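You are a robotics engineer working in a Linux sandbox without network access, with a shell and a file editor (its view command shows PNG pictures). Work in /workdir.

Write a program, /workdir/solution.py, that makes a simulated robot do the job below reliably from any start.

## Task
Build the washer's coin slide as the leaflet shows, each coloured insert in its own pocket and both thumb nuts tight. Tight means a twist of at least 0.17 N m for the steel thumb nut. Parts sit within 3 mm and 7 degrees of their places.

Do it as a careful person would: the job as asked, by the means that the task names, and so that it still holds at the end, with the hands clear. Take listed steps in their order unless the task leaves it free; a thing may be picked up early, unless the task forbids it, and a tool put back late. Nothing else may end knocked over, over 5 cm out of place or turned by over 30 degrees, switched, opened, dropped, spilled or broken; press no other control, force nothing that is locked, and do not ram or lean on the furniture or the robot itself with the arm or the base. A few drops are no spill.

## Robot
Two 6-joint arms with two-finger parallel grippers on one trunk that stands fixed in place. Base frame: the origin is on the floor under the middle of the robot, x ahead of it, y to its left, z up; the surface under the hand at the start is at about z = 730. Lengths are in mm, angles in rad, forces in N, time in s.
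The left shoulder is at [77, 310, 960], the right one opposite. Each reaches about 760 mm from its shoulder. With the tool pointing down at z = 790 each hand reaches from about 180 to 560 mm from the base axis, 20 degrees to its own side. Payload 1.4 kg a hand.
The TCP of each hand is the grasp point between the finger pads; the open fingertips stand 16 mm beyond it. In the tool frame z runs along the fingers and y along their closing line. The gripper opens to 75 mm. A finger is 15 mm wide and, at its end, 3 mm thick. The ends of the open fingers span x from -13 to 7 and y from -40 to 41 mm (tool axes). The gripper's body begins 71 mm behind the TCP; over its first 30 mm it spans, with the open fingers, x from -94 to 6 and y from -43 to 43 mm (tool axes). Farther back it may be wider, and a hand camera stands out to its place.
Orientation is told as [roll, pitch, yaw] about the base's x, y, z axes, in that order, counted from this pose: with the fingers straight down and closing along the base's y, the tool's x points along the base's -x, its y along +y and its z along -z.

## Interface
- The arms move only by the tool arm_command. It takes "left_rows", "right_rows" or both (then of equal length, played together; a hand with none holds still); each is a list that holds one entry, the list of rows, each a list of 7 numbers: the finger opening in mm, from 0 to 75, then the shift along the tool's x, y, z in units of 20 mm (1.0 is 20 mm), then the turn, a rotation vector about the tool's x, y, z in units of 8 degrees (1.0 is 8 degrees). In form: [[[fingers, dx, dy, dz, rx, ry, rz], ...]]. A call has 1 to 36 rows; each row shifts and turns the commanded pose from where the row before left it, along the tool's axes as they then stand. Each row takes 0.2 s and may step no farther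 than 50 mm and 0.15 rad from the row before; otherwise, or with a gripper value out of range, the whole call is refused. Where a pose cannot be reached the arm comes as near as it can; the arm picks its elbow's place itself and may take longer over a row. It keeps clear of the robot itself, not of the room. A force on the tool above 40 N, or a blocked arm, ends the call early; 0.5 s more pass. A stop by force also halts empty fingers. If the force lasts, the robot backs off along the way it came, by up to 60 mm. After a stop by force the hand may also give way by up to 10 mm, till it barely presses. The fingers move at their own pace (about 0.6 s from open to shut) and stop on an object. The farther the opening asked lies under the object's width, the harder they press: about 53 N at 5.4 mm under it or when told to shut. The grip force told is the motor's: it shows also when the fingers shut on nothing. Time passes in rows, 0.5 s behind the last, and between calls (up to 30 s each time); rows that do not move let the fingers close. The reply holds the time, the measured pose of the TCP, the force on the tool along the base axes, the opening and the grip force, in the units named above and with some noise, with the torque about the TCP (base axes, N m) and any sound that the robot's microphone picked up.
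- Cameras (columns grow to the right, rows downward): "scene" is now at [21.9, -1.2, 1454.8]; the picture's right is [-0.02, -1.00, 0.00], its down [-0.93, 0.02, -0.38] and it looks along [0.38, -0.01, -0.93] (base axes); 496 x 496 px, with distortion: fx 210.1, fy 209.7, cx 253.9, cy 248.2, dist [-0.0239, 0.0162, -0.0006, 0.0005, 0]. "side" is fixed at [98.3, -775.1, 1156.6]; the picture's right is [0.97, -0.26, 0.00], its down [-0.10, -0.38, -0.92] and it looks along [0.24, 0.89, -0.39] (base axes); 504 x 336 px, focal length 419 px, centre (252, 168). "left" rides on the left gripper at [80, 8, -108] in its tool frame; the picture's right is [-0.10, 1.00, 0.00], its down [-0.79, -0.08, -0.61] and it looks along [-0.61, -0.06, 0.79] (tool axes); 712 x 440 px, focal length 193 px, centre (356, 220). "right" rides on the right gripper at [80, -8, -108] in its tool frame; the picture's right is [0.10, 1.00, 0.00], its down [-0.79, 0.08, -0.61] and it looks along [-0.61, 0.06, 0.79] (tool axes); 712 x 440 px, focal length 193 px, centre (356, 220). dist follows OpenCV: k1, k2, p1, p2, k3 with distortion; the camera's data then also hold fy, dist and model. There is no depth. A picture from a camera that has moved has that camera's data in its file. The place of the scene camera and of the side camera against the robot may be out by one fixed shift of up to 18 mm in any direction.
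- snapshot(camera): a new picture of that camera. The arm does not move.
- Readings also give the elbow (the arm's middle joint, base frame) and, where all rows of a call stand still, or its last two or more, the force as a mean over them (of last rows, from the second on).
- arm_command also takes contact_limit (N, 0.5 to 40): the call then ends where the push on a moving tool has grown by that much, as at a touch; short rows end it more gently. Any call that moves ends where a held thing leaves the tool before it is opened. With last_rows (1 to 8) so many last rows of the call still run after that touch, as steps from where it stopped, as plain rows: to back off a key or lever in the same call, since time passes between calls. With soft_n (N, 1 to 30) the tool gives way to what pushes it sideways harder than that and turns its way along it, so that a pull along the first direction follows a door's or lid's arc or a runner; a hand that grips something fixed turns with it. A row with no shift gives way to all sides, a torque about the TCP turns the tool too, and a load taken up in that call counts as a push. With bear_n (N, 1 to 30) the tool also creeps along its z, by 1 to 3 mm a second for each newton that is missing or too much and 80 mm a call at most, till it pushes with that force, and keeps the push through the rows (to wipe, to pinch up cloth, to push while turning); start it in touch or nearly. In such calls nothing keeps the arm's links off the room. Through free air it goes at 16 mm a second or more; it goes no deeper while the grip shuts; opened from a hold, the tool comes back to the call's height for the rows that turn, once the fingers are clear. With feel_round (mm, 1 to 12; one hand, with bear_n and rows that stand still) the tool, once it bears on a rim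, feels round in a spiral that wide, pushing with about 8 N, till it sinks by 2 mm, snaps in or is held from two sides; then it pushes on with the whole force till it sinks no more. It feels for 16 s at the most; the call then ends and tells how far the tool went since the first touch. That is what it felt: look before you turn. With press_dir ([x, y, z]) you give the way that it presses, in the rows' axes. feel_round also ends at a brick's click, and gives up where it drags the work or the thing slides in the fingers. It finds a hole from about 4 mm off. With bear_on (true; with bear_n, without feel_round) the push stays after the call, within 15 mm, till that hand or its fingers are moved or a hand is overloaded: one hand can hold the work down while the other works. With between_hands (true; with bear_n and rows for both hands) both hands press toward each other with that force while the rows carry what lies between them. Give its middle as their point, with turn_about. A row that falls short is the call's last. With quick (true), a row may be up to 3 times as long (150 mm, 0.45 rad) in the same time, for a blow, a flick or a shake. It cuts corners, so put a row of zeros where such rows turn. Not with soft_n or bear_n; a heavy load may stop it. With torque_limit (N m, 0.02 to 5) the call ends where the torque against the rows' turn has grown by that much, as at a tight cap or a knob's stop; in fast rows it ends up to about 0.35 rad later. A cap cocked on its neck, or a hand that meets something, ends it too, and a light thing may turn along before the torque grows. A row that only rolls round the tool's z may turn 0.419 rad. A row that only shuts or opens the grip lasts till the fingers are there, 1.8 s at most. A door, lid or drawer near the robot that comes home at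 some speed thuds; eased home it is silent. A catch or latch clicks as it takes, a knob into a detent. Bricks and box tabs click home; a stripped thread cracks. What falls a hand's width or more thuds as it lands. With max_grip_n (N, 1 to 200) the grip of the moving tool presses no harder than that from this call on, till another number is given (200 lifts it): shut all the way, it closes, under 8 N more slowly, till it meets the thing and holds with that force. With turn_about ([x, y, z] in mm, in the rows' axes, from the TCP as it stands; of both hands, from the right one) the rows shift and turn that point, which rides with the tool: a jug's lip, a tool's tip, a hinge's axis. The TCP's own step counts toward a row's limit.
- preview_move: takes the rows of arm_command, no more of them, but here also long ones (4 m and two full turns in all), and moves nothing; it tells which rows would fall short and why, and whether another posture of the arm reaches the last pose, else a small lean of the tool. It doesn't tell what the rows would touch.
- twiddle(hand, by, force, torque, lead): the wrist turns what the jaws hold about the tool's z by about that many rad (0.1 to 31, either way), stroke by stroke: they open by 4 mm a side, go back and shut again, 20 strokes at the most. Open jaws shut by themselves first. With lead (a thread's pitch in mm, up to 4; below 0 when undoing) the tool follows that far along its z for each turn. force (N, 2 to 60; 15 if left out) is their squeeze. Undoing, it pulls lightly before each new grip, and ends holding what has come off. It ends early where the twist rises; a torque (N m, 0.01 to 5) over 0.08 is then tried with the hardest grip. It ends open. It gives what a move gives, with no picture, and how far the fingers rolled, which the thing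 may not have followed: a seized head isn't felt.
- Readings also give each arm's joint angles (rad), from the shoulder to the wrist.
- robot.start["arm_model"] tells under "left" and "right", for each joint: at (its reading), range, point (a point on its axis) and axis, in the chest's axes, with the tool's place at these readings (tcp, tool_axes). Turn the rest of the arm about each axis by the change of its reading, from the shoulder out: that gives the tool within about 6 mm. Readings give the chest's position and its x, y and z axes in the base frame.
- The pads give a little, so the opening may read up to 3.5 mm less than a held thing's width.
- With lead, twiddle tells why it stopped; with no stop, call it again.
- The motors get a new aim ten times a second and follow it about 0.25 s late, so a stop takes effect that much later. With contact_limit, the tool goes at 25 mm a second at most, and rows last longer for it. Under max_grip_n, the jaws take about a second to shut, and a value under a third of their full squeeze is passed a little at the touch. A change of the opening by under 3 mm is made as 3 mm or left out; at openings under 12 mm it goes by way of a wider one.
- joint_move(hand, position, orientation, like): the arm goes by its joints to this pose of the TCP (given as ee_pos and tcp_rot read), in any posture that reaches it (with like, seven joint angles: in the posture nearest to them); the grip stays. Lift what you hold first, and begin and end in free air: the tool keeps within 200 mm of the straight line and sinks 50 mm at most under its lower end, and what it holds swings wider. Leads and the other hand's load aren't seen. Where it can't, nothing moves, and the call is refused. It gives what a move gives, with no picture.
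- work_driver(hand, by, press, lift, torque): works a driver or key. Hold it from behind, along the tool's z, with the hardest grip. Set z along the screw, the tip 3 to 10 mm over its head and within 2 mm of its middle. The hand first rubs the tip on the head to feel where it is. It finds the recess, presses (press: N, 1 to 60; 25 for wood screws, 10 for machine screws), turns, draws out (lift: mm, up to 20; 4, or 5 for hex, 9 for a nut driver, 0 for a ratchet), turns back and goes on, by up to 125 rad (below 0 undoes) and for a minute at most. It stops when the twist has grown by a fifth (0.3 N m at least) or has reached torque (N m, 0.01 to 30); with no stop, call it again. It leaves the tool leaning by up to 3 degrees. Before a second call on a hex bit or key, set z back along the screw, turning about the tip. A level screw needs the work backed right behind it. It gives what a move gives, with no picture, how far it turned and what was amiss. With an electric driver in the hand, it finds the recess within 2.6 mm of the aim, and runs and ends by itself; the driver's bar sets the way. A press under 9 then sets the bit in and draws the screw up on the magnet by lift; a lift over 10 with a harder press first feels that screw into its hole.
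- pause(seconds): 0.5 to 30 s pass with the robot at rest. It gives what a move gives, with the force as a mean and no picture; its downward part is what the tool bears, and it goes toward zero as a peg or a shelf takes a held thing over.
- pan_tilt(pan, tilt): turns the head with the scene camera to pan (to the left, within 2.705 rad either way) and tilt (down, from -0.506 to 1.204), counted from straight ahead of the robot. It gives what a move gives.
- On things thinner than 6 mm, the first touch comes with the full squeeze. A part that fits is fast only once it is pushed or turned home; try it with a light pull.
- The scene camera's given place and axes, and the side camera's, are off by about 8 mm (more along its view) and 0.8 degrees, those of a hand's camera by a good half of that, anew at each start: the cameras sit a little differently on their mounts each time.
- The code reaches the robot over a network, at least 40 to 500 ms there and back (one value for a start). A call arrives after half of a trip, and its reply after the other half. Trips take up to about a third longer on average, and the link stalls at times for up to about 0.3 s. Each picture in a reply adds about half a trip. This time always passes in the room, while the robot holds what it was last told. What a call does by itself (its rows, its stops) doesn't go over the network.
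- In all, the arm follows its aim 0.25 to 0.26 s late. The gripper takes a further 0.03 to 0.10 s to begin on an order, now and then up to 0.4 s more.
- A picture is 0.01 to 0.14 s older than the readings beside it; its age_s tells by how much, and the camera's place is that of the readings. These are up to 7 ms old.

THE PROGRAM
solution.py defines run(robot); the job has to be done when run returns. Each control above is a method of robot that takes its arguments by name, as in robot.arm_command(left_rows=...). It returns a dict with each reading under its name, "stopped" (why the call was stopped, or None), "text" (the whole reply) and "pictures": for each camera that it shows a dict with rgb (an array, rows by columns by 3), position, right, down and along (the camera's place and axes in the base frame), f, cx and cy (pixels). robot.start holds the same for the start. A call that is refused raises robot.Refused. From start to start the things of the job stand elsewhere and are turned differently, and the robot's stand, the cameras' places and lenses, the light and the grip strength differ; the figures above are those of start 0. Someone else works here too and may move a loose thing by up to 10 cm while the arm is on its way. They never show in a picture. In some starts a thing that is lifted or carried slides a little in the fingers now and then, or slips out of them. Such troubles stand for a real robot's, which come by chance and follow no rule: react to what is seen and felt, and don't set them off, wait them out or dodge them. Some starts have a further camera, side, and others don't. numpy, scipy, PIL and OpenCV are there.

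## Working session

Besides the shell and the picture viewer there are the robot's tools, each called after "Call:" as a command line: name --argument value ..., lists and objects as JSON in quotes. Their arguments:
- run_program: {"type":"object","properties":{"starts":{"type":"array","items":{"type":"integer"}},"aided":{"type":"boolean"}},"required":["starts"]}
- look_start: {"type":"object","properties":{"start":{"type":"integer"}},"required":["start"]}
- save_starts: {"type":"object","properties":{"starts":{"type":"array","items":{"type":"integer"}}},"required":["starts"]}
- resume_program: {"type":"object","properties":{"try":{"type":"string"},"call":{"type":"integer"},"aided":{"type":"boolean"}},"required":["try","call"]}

Start 0 reads:
t: 0.0
left_ee_pos: [273.4, 445.6, 961.2]
left_tcp_rot: [0.007, 0.009, 0.017]
left_wrist_force: [-0.4, -0.6, 0.1]
left_ft_torque: [0.04, -0.02, 0.04]
left_gripper_width: 74.9
left_grip_force: 0.0
left_joint angles: [-0.511, 0.098, 0.0, 1.798, 1.25, 1.581, -0.496]
left_elbow: [100.0, 322.1, 1223.1]
right_ee_pos: [300.2, -141.9, 960.8]
right_tcp_rot: [0.016, 0.007, 0.007]
right_wrist_force: [-0.7, 0.5, -0.8]
right_ft_torque: [0.01, 0.0, 0.02]
right_gripper_width: 74.9
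right_grip_force: 0.0
right_joint angles: [0.501, 0.204, 0.0, 1.677, 1.258, 1.555, 0.494]
right_elbow: [123.9, -265.1, 1219.0]
chest position: [-0.2, -0.0, 960.1]
chest axes: [[1.0, 0.0, 0.0], [0.0, 1.0, 0.0], [0.0, 0.0, 1.0]]
head pan, tilt: [-0.016, 1.183]
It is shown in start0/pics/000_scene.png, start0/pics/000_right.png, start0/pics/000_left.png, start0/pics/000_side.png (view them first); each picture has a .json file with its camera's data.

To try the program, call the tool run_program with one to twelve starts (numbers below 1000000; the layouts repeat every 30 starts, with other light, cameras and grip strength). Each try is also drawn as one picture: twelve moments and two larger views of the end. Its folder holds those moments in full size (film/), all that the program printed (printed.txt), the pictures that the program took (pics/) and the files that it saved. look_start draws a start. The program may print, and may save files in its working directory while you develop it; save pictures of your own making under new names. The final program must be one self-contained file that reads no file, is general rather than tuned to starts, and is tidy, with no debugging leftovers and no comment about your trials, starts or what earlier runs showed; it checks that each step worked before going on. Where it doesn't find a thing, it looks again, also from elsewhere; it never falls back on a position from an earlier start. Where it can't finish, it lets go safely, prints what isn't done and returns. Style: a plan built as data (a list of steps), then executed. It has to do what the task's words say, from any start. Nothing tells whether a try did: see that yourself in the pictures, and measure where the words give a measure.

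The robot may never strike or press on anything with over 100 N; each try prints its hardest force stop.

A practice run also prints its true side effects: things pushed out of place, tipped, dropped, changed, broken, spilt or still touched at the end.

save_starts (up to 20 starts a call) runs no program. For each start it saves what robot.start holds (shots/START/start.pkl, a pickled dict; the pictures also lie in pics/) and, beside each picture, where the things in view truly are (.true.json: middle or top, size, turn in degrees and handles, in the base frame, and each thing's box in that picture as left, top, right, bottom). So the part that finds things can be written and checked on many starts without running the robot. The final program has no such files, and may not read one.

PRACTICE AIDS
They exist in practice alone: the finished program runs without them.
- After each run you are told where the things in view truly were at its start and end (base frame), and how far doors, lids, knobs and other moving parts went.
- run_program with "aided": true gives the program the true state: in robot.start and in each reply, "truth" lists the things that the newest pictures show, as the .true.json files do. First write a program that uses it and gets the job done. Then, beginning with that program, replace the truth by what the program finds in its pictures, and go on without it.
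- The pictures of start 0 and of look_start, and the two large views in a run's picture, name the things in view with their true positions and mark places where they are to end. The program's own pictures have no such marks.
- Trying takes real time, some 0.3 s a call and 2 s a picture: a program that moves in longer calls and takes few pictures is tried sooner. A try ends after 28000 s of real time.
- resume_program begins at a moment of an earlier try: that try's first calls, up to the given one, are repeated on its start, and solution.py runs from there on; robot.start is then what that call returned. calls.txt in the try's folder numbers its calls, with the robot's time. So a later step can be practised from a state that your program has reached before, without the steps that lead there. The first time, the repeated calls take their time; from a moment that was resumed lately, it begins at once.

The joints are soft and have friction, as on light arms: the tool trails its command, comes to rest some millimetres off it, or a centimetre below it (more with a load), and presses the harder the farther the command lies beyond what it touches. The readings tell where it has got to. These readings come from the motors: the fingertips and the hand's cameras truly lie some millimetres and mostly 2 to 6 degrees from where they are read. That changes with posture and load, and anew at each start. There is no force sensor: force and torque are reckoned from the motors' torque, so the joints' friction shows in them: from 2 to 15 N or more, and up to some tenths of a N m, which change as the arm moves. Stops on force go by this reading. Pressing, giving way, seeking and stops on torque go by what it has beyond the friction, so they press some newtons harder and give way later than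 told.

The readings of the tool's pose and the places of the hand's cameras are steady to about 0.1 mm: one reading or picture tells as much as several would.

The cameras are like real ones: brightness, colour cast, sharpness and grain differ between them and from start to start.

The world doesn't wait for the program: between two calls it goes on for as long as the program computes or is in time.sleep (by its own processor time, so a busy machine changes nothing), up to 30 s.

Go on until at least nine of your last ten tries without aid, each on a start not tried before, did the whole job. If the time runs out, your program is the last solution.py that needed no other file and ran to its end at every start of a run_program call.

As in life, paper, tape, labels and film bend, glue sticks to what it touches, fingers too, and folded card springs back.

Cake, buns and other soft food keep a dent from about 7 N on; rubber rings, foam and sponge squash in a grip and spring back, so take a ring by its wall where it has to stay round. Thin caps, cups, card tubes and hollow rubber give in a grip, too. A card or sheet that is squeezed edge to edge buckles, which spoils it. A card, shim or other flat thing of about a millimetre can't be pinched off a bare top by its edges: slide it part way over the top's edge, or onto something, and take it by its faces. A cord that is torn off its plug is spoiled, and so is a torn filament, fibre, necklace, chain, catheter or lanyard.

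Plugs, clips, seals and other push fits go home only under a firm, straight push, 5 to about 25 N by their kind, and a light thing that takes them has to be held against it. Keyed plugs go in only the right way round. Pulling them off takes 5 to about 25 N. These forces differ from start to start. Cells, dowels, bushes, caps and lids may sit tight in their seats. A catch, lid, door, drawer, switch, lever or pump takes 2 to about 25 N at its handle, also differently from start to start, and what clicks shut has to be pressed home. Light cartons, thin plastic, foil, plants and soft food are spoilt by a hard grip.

```bash
cd /workdir; ls -laR . | head -50; for f in start0/pics/*.json; do echo $f; cat $f; echo; done; nproc; free -g; python3 -V
```

```text
.:
total 16
drwxr-xr-x  4 agent agent 4096 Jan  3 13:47 .
drwxr-xr-x 22 root  root  4096 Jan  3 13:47 ..
drwxr-xr-x  2 agent agent 4096 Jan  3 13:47 pics
drwxr-xr-x  3 agent agent 4096 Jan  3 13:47 start0

./pics:
total 8
drwxr-xr-x 2 agent agent 4096 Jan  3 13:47 .
drwxr-xr-x 4 agent agent 4096 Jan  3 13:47 ..

./start0:
total 12
drwxr-xr-x 3 agent agent 4096 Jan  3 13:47 .
drwxr-xr-x 4 agent agent 4096 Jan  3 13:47 ..
drwxr-xr-x 2 agent agent 4096 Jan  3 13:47 pics

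./start0/pics:
total 1588
drwxr-xr-x 2 agent agent   4096 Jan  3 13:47 .
drwxr-xr-x 3 agent agent   4096 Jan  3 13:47 ..
-rw-r--r-- 1 agent agent    195 Jan  1  1970 000_left.json
-rw-r--r-- 1 agent agent 488876 Jan  1  1970 000_left.png
-rw-r--r-- 1 agent agent    194 Jan  1  1970 000_right.json
-rw-r--r-- 1 agent agent 442119 Jan  1  1970 000_right.png
-rw-r--r-- 1 agent agent    273 Jan  1  1970 000_scene.json
-rw-r--r-- 1 agent agent 392058 Jan  1  1970 000_scene.png
-rw-r--r-- 1 agent agent    195 Jan  1  1970 000_side.json
-rw-r--r-- 1 agent agent 272083 Jan  1  1970 000_side.png
start0/pics/000_left.json
{"position": [193.2, 451.9, 1069.5], "right": [0.0809, 0.9967, 0.0056], "down": [0.7935, -0.0679, 0.6048], "along": [0.6032, -0.0446, -0.7964], "f": 193.0, "cx": 356.0, "cy": 220.0, "age_s": 0.1}
start0/pics/000_right.json
{"position": [221.1, -151.4, 1068.8], "right": [-0.1046, 0.9944, 0.0153], "down": [0.79, 0.0737, 0.6086], "along": [0.604, 0.0757, -0.7933], "f": 193.0, "cx": 356.0, "cy": 220.0, "age_s": 0.106}
start0/pics/000_scene.json
{"position": [21.9, -1.2, 1454.8], "right": [-0.0166, -0.9999, 0.0], "down": [-0.9257, 0.0154, -0.378], "along": [0.3779, -0.0063, -0.9258], "f": 210.1, "cx": 253.9, "cy": 248.2, "fy": 209.7, "dist": [-0.0239, 0.0162, -0.0006, 0.0005, 0], "model": "radial", "age_s": 0.114}
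start0/pics/000_side.json
{"position": [98.3, -775.1, 1156.6], "right": [0.9661, -0.2583, 0.0], "down": [-0.1018, -0.3808, -0.919], "along": [0.2374, 0.8878, -0.3942], "f": 418.7, "cx": 252.0, "cy": 168.0, "age_s": 0.089}
2
               total        used        free      shared  buff/cache   available
Mem:               3           0           3           0           0           3
Swap:              0           0           0
Python 3.13.15
```

View /workdir/start0/pics/000_scene.png

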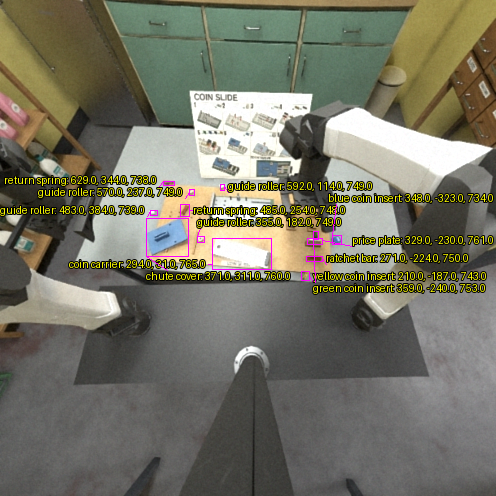

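View /workdir/start0/pics/000_right.png

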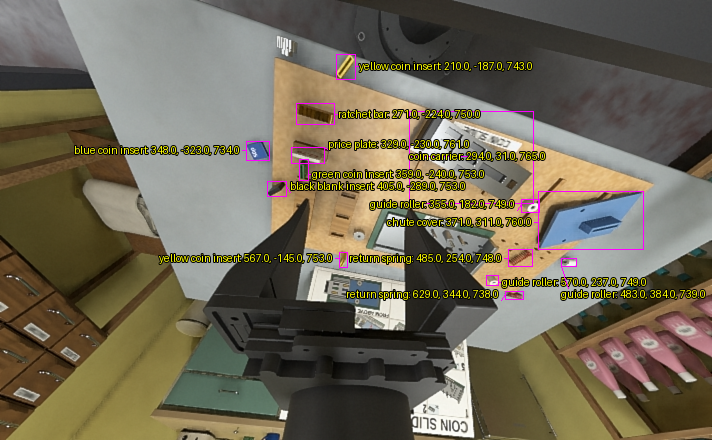

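View /workdir/start0/pics/000_left.png

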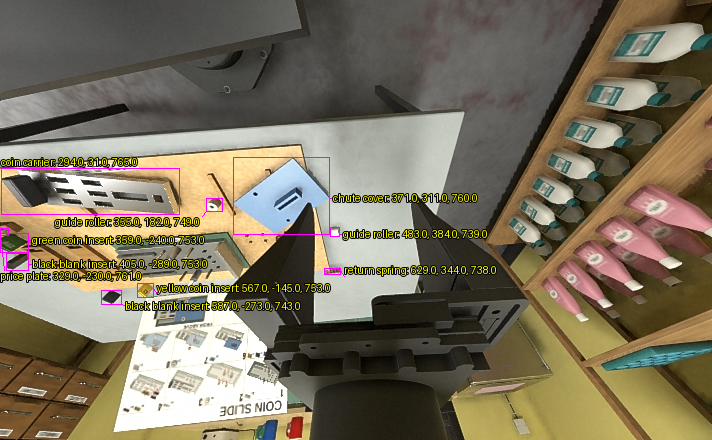

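View /workdir/start0/pics/000_side.png

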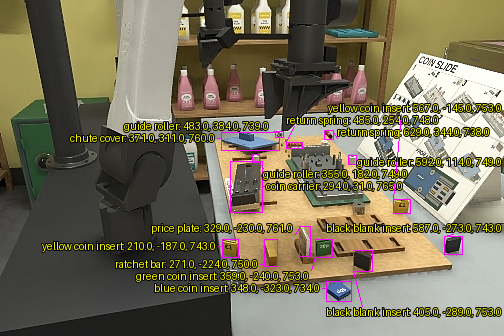

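Call:
save_starts --starts '[0,1,2,3,4,5,6,7,8,9,10,11,12,13,14,15,16,17,18,19]'

```text
shots/0: start.pkl, pics/000_scene.true.json, pics/000_right.true.json, pics/000_left.true.json, pics/000_side.true.json
shots/1: start.pkl, pics/000_scene.true.json, pics/000_right.true.json, pics/000_left.true.json, pics/000_side.true.json
shots/2: start.pkl, pics/000_scene.true.json, pics/000_right.true.json, pics/000_left.true.json, pics/000_side.true.json
shots/3: start.pkl, pics/000_scene.true.json, pics/000_right.true.json, pics/000_left.true.json, pics/000_side.true.json
shots/4: start.pkl, pics/000_scene.true.json, pics/000_right.true.json, pics/000_left.true.json, pics/000_side.true.json
shots/5: start.pkl, pics/000_scene.true.json, pics/000_right.true.json, pics/000_left.true.json, pics/000_side.true.json
shots/6: start.pkl, pics/000_scene.true.json, pics/000_right.true.json, pics/000_left.true.json, pics/000_side.true.json
shots/7: start.pkl, pics/000_scene.true.json, pics/000_right.true.json, pics/000_left.true.json, pics/000_side.true.json
shots/8: start.pkl, pics/000_scene.true.json, pics/000_right.true.json, pics/000_left.true.json, pics/000_side.true.json
shots/9: start.pkl, pics/000_scene.true.json, pics/000_right.true.json, pics/000_left.true.json, pics/000_side.true.json
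shots/10: start.pkl, pics/000_scene.true.json, pics/000_right.true.json, pics/000_left.true.json, pics/000_side.true.json
shots/11: start.pkl, pics/000_scene.true.json, pics/000_right.true.json, pics/000_left.true.json, pics/000_side.true.json
shots/12: start.pkl, pics/000_scene.true.json, pics/000_right.true.json, pics/000_left.true.json, pics/000_side.true.json
shots/13: start.pkl, pics/000_scene.true.json, pics/000_right.true.json, pics/000_left.true.json, pics/000_side.true.json
shots/14: start.pkl, pics/000_scene.true.json, pics/000_right.true.json, pics/000_left.true.json, pics/000_side.true.json
shots/15: start.pkl, pics/000_scene.true.json, pics/000_right.true.json, pics/000_left.true.json, pics/000_side.true.json
shots/16: start.pkl, pics/000_scene.true.json, pics/000_right.true.json, pics/000_left.true.json, pics/000_side.true.json
shots/17: start.pkl, pics/000_scene.true.json, pics/000_right.true.json, pics/000_left.true.json, pics/000_side.true.json
shots/18: start.pkl, pics/000_scene.true.json, pics/000_right.true.json, pics/000_left.true.json, pics/000_side.true.json
shots/19: start.pkl, pics/000_scene.true.json, pics/000_right.true.json, pics/000_left.true.json, pics/000_side.true.json
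```

Call:
save_starts --starts '[20,21,22,23,24,25,26,27,28,29]'

```text
shots/20: start.pkl, pics/000_scene.true.json, pics/000_right.true.json, pics/000_left.true.json, pics/000_side.true.json
shots/21: start.pkl, pics/000_scene.true.json, pics/000_right.true.json, pics/000_left.true.json, pics/000_side.true.json
shots/22: start.pkl, pics/000_scene.true.json, pics/000_right.true.json, pics/000_left.true.json, pics/000_side.true.json
shots/23: start.pkl, pics/000_scene.true.json, pics/000_right.true.json, pics/000_left.true.json, pics/000_side.true.json
shots/24: start.pkl, pics/000_scene.true.json, pics/000_right.true.json, pics/000_left.true.json, pics/000_side.true.json
shots/25: start.pkl, pics/000_scene.true.json, pics/000_right.true.json, pics/000_left.true.json, pics/000_side.true.json
shots/26: start.pkl, pics/000_scene.true.json, pics/000_right.true.json, pics/000_left.true.json, pics/000_side.true.json
shots/27: start.pkl, pics/000_scene.true.json, pics/000_right.true.json, pics/000_left.true.json, pics/000_side.true.json
shots/28: start.pkl, pics/000_scene.true.json, pics/000_right.true.json, pics/000_left.true.json, pics/000_side.true.json
shots/29: start.pkl, pics/000_scene.true.json, pics/000_right.true.json, pics/000_left.true.json, pics/000_side.true.json
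```

```bash
cd /workdir; ls -R shots/0; cat shots/0/pics/000_scene.true.json; echo; cat shots/0/pics/000_side.true.json; python3 -c "
import pickle,pprint
d=pickle.load(open('shots/0/start.pkl','rb'))
for k,v in d.items():
    if k=='pictures':
        for c,p in v.items(): print(c,{a:(b if a!='rgb' else b.shape) for a,b in p.items()})
    else: print(k, v)
"; pip list 2>/dev/null
```

```text
shots/0:
pics
start.pkl

shots/0/pics:
000_left.json
000_left.png
000_left.true.json
000_right.json
000_right.png
000_right.true.json
000_scene.json
000_scene.png
000_scene.true.json
000_side.json
000_side.png
000_side.true.json
{"time_s": 0.0, "things": [{"name": "coin carrier", "centre": [294.0, 31.0, 765.0], "size": [202.0, 58.0, 34.0], "yaw": -107.0, "tilt": 10, "foot_top_z": [740.0, 790.0], "box": [212, 238, 271, 269]}, {"name": "guide roller", "centre": [592.0, 114.0, 749.0], "size": [18.0, 18.0, 18.0], "yaw": 54.0, "tilt": 0, "foot_top_z": [740.0, 758.0], "box": [220, 184, 224, 190]}, {"name": "guide roller", "centre": [355.0, 182.0, 749.0], "size": [18.0, 18.0, 18.0], "yaw": -12.0, "tilt": 0, "foot_top_z": [740.0, 758.0], "box": [197, 236, 204, 242]}, {"name": "guide roller", "centre": [570.0, 237.0, 749.0], "size": [18.0, 18.0, 18.0], "yaw": 55.0, "tilt": 0, "foot_top_z": [740.0, 758.0], "box": [189, 189, 194, 195]}, {"name": "guide roller", "centre": [483.0, 384.0, 739.0], "size": [18.0, 18.0, 18.0], "yaw": 0.0, "tilt": 90, "foot_top_z": [728.0, 750.0], "box": [150, 210, 157, 215]}, {"name": "return spring", "centre": [485.0, 254.0, 748.0], "size": [44.0, 16.0, 16.0], "yaw": -21.0, "tilt": 0, "foot_top_z": [740.0, 756.0], "box": [180, 204, 189, 216]}, {"name": "return spring", "centre": [629.0, 344.0, 738.0], "size": [44.0, 16.0, 16.0], "yaw": 82.0, "tilt": 0, "foot_top_z":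 [730.0, 746.0], "box": [163, 181, 174, 185]}, {"name": "ratchet bar", "centre": [271.0, -224.0, 750.0], "size": [51.0, 12.0, 21.0], "yaw": -96.0, "tilt": 0, "foot_top_z": [740.0, 761.0], "box": [306, 256, 322, 261]}, {"name": "yellow coin insert", "centre": [210.0, -187.0, 743.0], "size": [26.0, 8.0, 27.0], "yaw": -35.0, "tilt": 0, "foot_top_z": [730.0, 757.0], "box": [301, 271, 309, 280]}, {"name": "black blank insert", "centre": [587.0, -273.0, 743.0], "size": [26.0, 8.0, 27.0], "yaw": -174.0, "tilt": 90, "foot_top_z": [730.0, 756.0]}, {"name": "blue coin insert", "centre": [348.0, -323.0, 734.0], "size": [26.0, 8.0, 27.0], "yaw": 21.0, "tilt": 90, "foot_top_z": [730.0, 738.0], "box": [332, 235, 341, 244]}, {"name": "green coin insert", "centre": [359.0, -240.0, 753.0], "size": [26.0, 8.0, 27.0], "yaw": -178.0, "tilt": 0, "foot_top_z": [740.0, 767.0], "box": [313, 231, 318, 239]}, {"name": "black blank insert", "centre": [405.0, -289.0, 753.0], "size": [26.0, 8.0, 27.0], "yaw": 127.0, "tilt": 0, "foot_top_z": [740.0, 767.0]}, {"name": "yellow coin insert", "centre": [567.0, -145.0, 753.0], "size": [26.0, 8.0, 27.0], "yaw": -13.0, "tilt": 0, "foot_top_z": [740.0, 767.0]}, {"name": "chute cover", "centre": [371.0, 311.0, 760.0], "size": [142.0, 100.0, 26.0], "yaw": -67.0, "tilt": 7, "foot_top_z": [736.0, 784.0], "box": [146, 218, 188, 256]}, {"name": "price plate", "centre": [329.0, -230.0, 761.0], "size": [43.0, 5.0, 42.0], "yaw": -96.0, "tilt": 0, "foot_top_z": [740.0, 782.0], "box": [307, 238, 322, 244]}]}
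{"time_s": 0.0, "things": [{"name": "coin carrier", "centre": [294.0, 31.0, 765.0], "size": [202.0, 58.0, 34.0], "yaw": -107.0, "tilt": 10, "foot_top_z": [740.0, 790.0], "box": [230, 161, 262, 212]}, {"name": "guide roller", "centre": [592.0, 114.0, 749.0], "size": [18.0, 18.0, 18.0], "yaw": 54.0, "tilt": 0, "foot_top_z": [740.0, 758.0], "box": [348, 155, 356, 164]}, {"name": "guide roller", "centre": [355.0, 182.0, 749.0], "size": [18.0, 18.0, 18.0], "yaw": -12.0, "tilt": 0, "foot_top_z": [740.0, 758.0], "box": [252, 154, 259, 162]}, {"name": "guide roller", "centre": [570.0, 237.0, 749.0], "size": [18.0, 18.0, 18.0], "yaw": 55.0, "tilt": 0, "foot_top_z": [740.0, 758.0]}, {"name": "guide roller", "centre": [483.0, 384.0, 739.0], "size": [18.0, 18.0, 18.0], "yaw": 0.0, "tilt": 90, "foot_top_z": [728.0, 750.0], "box": [275, 131, 283, 137]}, {"name": "return spring", "centre": [485.0, 254.0, 748.0], "size": [44.0, 16.0, 16.0], "yaw": -21.0, "tilt": 0, "foot_top_z": [740.0, 756.0], "box": [286, 142, 302, 148]}, {"name": "return spring", "centre": [629.0, 344.0, 738.0], "size": [44.0, 16.0, 16.0], "yaw": 82.0, "tilt": 0, "foot_top_z": [730.0, 746.0], "box": [324, 130, 333, 139]}, {"name": "ratchet bar", "centre": [271.0, -224.0, 750.0], "size": [51.0, 12.0, 21.0], "yaw": -96.0, "tilt": 0, "foot_top_z": [740.0, 761.0], "box": [264, 239, 277, 266]}, {"name": "yellow coin insert", "centre": [210.0, -187.0, 743.0], "size": [26.0, 8.0, 27.0], "yaw": -35.0, "tilt": 0, "foot_top_z": [730.0, 757.0], "box": [222, 239, 238, 257]}, {"name": "black blank insert", "centre": [587.0, -273.0, 743.0], "size": [26.0, 8.0, 27.0], "yaw": -174.0, "tilt": 90, "foot_top_z": [730.0, 756.0], "box": [444, 236, 462, 254]}, {"name": "blue coin insert", "centre": [348.0, -323.0, 734.0], "size": [26.0, 8.0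, 27.0], "yaw": 21.0, "tilt": 90, "foot_top_z": [730.0, 738.0], "box": [326, 281, 351, 301]}, {"name": "green coin insert", "centre": [359.0, -240.0, 753.0], "size": [26.0, 8.0, 27.0], "yaw": -178.0, "tilt": 0, "foot_top_z": [740.0, 767.0], "box": [315, 239, 332, 257]}, {"name": "black blank insert", "centre": [405.0, -289.0, 753.0], "size": [26.0, 8.0, 27.0], "yaw": 127.0, "tilt": 0, "foot_top_z": [740.0, 767.0], "box": [353, 250, 372, 271]}, {"name": "yellow coin insert", "centre": [567.0, -145.0, 753.0], "size": [26.0, 8.0, 27.0], "yaw": -13.0, "tilt": 0, "foot_top_z": [740.0, 767.0], "box": [393, 199, 410, 213]}, {"name": "chute cover", "centre": [371.0, 311.0, 760.0], "size": [142.0, 100.0, 26.0], "yaw": -67.0, "tilt": 7, "foot_top_z": [736.0, 784.0], "box": [221, 132, 279, 150]}, {"name": "price plate", "centre": [329.0, -230.0, 761.0], "size": [43.0, 5.0, 42.0], "yaw": -96.0, "tilt": 0, "foot_top_z": [740.0, 782.0], "box": [299, 226, 310, 256]}]}stopped None
text t: 0.0
left_ee_pos: [273.4, 445.6, 961.2]
left_tcp_rot: [0.007, 0.009, 0.017]
left_wrist_force: [-0.4, -0.6, 0.1]
left_ft_torque: [0.04, -0.02, 0.04]
left_gripper_width: 74.9
left_grip_force: 0.0
left_joint angles: [-0.511, 0.098, 0.0, 1.798, 1.25, 1.581, -0.496]
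left_elbow: [100.0, 322.1, 1223.1]
right_ee_pos: [300.2, -141.9, 960.8]
right_tcp_rot: [0.016, 0.007, 0.007]
right_wrist_force: [-0.7, 0.5, -0.8]
right_ft_torque: [0.01, 0.0, 0.02]
right_gripper_width: 74.9
right_grip_force: 0.0
right_joint angles: [0.501, 0.204, 0.0, 1.677, 1.258, 1.555, 0.494]
right_elbow: [123.9, -265.1, 1219.0]
chest position: [-0.2, -0.0, 960.1]
chest axes: [[1.0, 0.0, 0.0], [0.0, 1.0, 0.0], [0.0, 0.0, 1.0]]
head pan, tilt: [-0.016, 1.183]
t 0.0
left_ee_pos [273.4, 445.6, 961.2]
left_tcp_rot [0.007, 0.009, 0.017]
left_wrist_force [-0.4, -0.6, 0.1]
left_ft_torque [0.04, -0.02, 0.04]
left_gripper_width 74.9
left_grip_force 0.0
left_joint angles [-0.511, 0.098, 0.0, 1.798, 1.25, 1.581, -0.496]
left_elbow [100.0, 322.1, 1223.1]
right_ee_pos [300.2, -141.9, 960.8]
right_tcp_rot [0.016, 0.007, 0.007]
right_wrist_force [-0.7, 0.5, -0.8]
right_ft_torque [0.01, 0.0, 0.02]
right_gripper_width 74.9
right_grip_force 0.0
right_joint angles [0.501, 0.204, 0.0, 1.677, 1.258, 1.555, 0.494]
right_elbow [123.9, -265.1, 1219.0]
chest position [-0.2, -0.0, 960.1]
chest axes [[1.0, 0.0, 0.0], [0.0, 1.0, 0.0], [0.0, 0.0, 1.0]]
head pan, tilt [-0.016, 1.183]
scene {'position': array([ 2.1900e+01, -1.2000e+00,  1.4548e+03]), 'right': array([-0.0166, -0.9999,  0.    ]), 'down': array([-0.9257,  0.0154, -0.378 ]), 'along': array([ 0.3779, -0.0063, -0.9258]), 'f': 210.1, 'cx': 253.9, 'cy': 248.2, 'fy': 209.7, 'dist': array([-0.0239,  0.0162, -0.0006,  0.0005,  0.    ]), 'model': 'radial', 'age_s': 0.114, 'rgb': (496, 496, 3)}
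right {'position': array([ 221.1, -151.4, 1068.8]), 'right': array([-0.1046,  0.9944,  0.0153]), 'down': array([0.79  , 0.0737, 0.6086]), 'along': array([ 0.604 ,  0.0757, -0.7933]), 'f': 193.0, 'cx': 356.0, 'cy': 220.0, 'age_s': 0.106, 'rgb': (440, 712, 3)}
left {'position': array([ 193.2,  451.9, 1069.5]), 'right': array([0.0809, 0.9967, 0.0056]), 'down': array([ 0.7935, -0.0679,  0.6048]), 'along': array([ 0.6032, -0.0446, -0.7964]), 'f': 193.0, 'cx': 356.0, 'cy': 220.0, 'age_s': 0.1, 'rgb': (440, 712, 3)}
side {'position': array([  98.3, -775.1, 1156.6]), 'right': array([ 0.9661, -0.2583,  0.    ]), 'down': array([-0.1018, -0.3808, -0.919 ]), 'along': array([ 0.2374,  0.8878, -0.3942]), 'f': 418.7, 'cx': 252.0, 'cy': 168.0, 'age_s': 0.089, 'rgb': (336, 504, 3)}
arm_model {'left': {'at': [-0.51173, 0.09861, 0.00017, 1.79821, 1.24983, 1.58109, -0.49498], 'range': [[-2.58309, 3.01942], [-1.53589, 2.05949], [0.0, 0.0], [0.03491, 3.05433], [-1.53589, 1.53589], [0.03491, 3.10669], [-2.05949, 2.05949]], 'point': [[60.0, 300.0, -40.9], [77.5, 309.8, 0.0], [77.5, 309.8, 0.0], [100.1, 322.5, 262.7], [319.2, 445.6, 241.1], [353.3, 464.7, 166.9], [318.6, 445.6, 131.8]], 'axis': [[0.0, 0.0, -1.0], [-0.4897, 0.8719, 0.0], [0.0, 0.0, 0.0], [-0.4897, 0.8719, 0.0], [-0.4897, 0.8719, 0.0], [0.8719, 0.4897, -0.005], [0.0094, -0.0065, 0.9999]], 'slides': [False, False, False, False, False, False, False], 'tcp': [273.3, 445.7, 1.2], 'tool_axes': [[-0.9998, -0.0167, 0.0093], [-0.0166, 0.9998, 0.0067], [-0.0094, 0.0065, -0.9999]]}, 'right': {'at': [0.50091, 0.20385, 0.0, 1.67761, 1.25856, 1.55456, 0.49323], 'range': [[-2.58309, 3.01942], [-1.53589, 2.05949], [0.0, 0.0], [0.03491, 3.05433], [-1.53589, 1.53589], [0.03491, 3.10669], [-2.05949, 2.05949]], 'point': [[60.0, -300.0, -40.9], [77.5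, -290.4, 0.0], [77.5, -290.4, 0.0], [124.4, -264.7, 258.5], [345.1, -143.9, 240.8], [379.9, -124.9, 166.8], [345.0, -143.3, 131.5]], 'axis': [[0.0, 0.0, 1.0], [-0.4802, 0.8772, 0.0], [0.0, 0.0, 0.0], [-0.4802, 0.8772, 0.0], [-0.4802, 0.8772, 0.0], [-0.8772, -0.4802, -0.0016], [-0.0064, 0.015, -0.9999]], 'slides': [False, False, False, False, False, False, False], 'tcp': [300.2, -141.7, 0.8], 'tool_axes': [[-1.0, -0.0077, 0.0063], [-0.0076, 0.9999, 0.015], [-0.0064, 0.015, -0.9999]]}}
```

```bash
cd /workdir; mkdir -p v; cat > zoom.py <<'E'
import sys
from PIL import Image
p=sys.argv[1]; out=sys.argv[2]
im=Image.open(p).convert('RGB')
if len(sys.argv)>3:
    b=list(map(int,sys.argv[3:7])); im=im.crop(b)
s=float(sys.argv[7]) if len(sys.argv)>7 else min(1400/im.width,1100/im.height)
im.resize((int(im.width*s),int(im.height*s)),Image.BICUBIC).save(out)
E
python3 zoom.py shots/0/pics/000_scene.png v/a.png 120 80 380 300
python3 zoom.py shots/0/pics/000_side.png v/b.png 200 40 504 336
python3 zoom.py shots/0/pics/000_right.png v/c.png 230 20 660 340
cat shots/0/pics/000_right.true.json | python3 -m json.tool | grep name; python3 -c "import cv2,scipy,numpy;print(cv2.__version__,scipy.__version__,numpy.__version__)"; python3 -c "import torch"; python3 -c "import numba"; which gcc g++ cc clang; python3 -c "import matplotlib"; python3 -c "import sklearn"
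```

```text
            "name": "coin carrier",
            "name": "guide roller",
            "name": "guide roller",
            "name": "guide roller",
            "name": "guide roller",
            "name": "return spring",
            "name": "return spring",
            "name": "ratchet bar",
            "name": "yellow coin insert",
            "name": "black blank insert",
            "name": "blue coin insert",
            "name": "green coin insert",
            "name": "black blank insert",
            "name": "yellow coin insert",
            "name": "chute cover",
            "name": "price plate",
4.12.0 1.16.1 2.3.5Traceback (most recent call last):
  File "<string>", line 1, in <module>
    import torch
ModuleNotFoundError: No module named 'torch'
Traceback (most recent call last):
  File "<string>", line 1, in <module>
    import numba
ModuleNotFoundError: No module named 'numba'
which: no gcc in (/usr/local/sbin:/usr/local/bin:/usr/sbin:/usr/bin:/sbin:/bin)
which: no g++ in (/usr/local/sbin:/usr/local/bin:/usr/sbin:/usr/bin:/sbin:/bin)
which: no cc in (/usr/local/sbin:/usr/local/bin:/usr/sbin:/usr/bin:/sbin:/bin)
which: no clang in (/usr/local/sbin:/usr/local/bin:/usr/sbin:/usr/bin:/sbin:/bin)
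Traceback (most recent call last):
  File "<string>", line 1, in <module>
    import matplotlib
ModuleNotFoundError: No module named 'matplotlib'
Traceback (most recent call last):
  File "<string>", line 1, in <module>
    import sklearn
ModuleNotFoundError: No module named 'sklearn'
```

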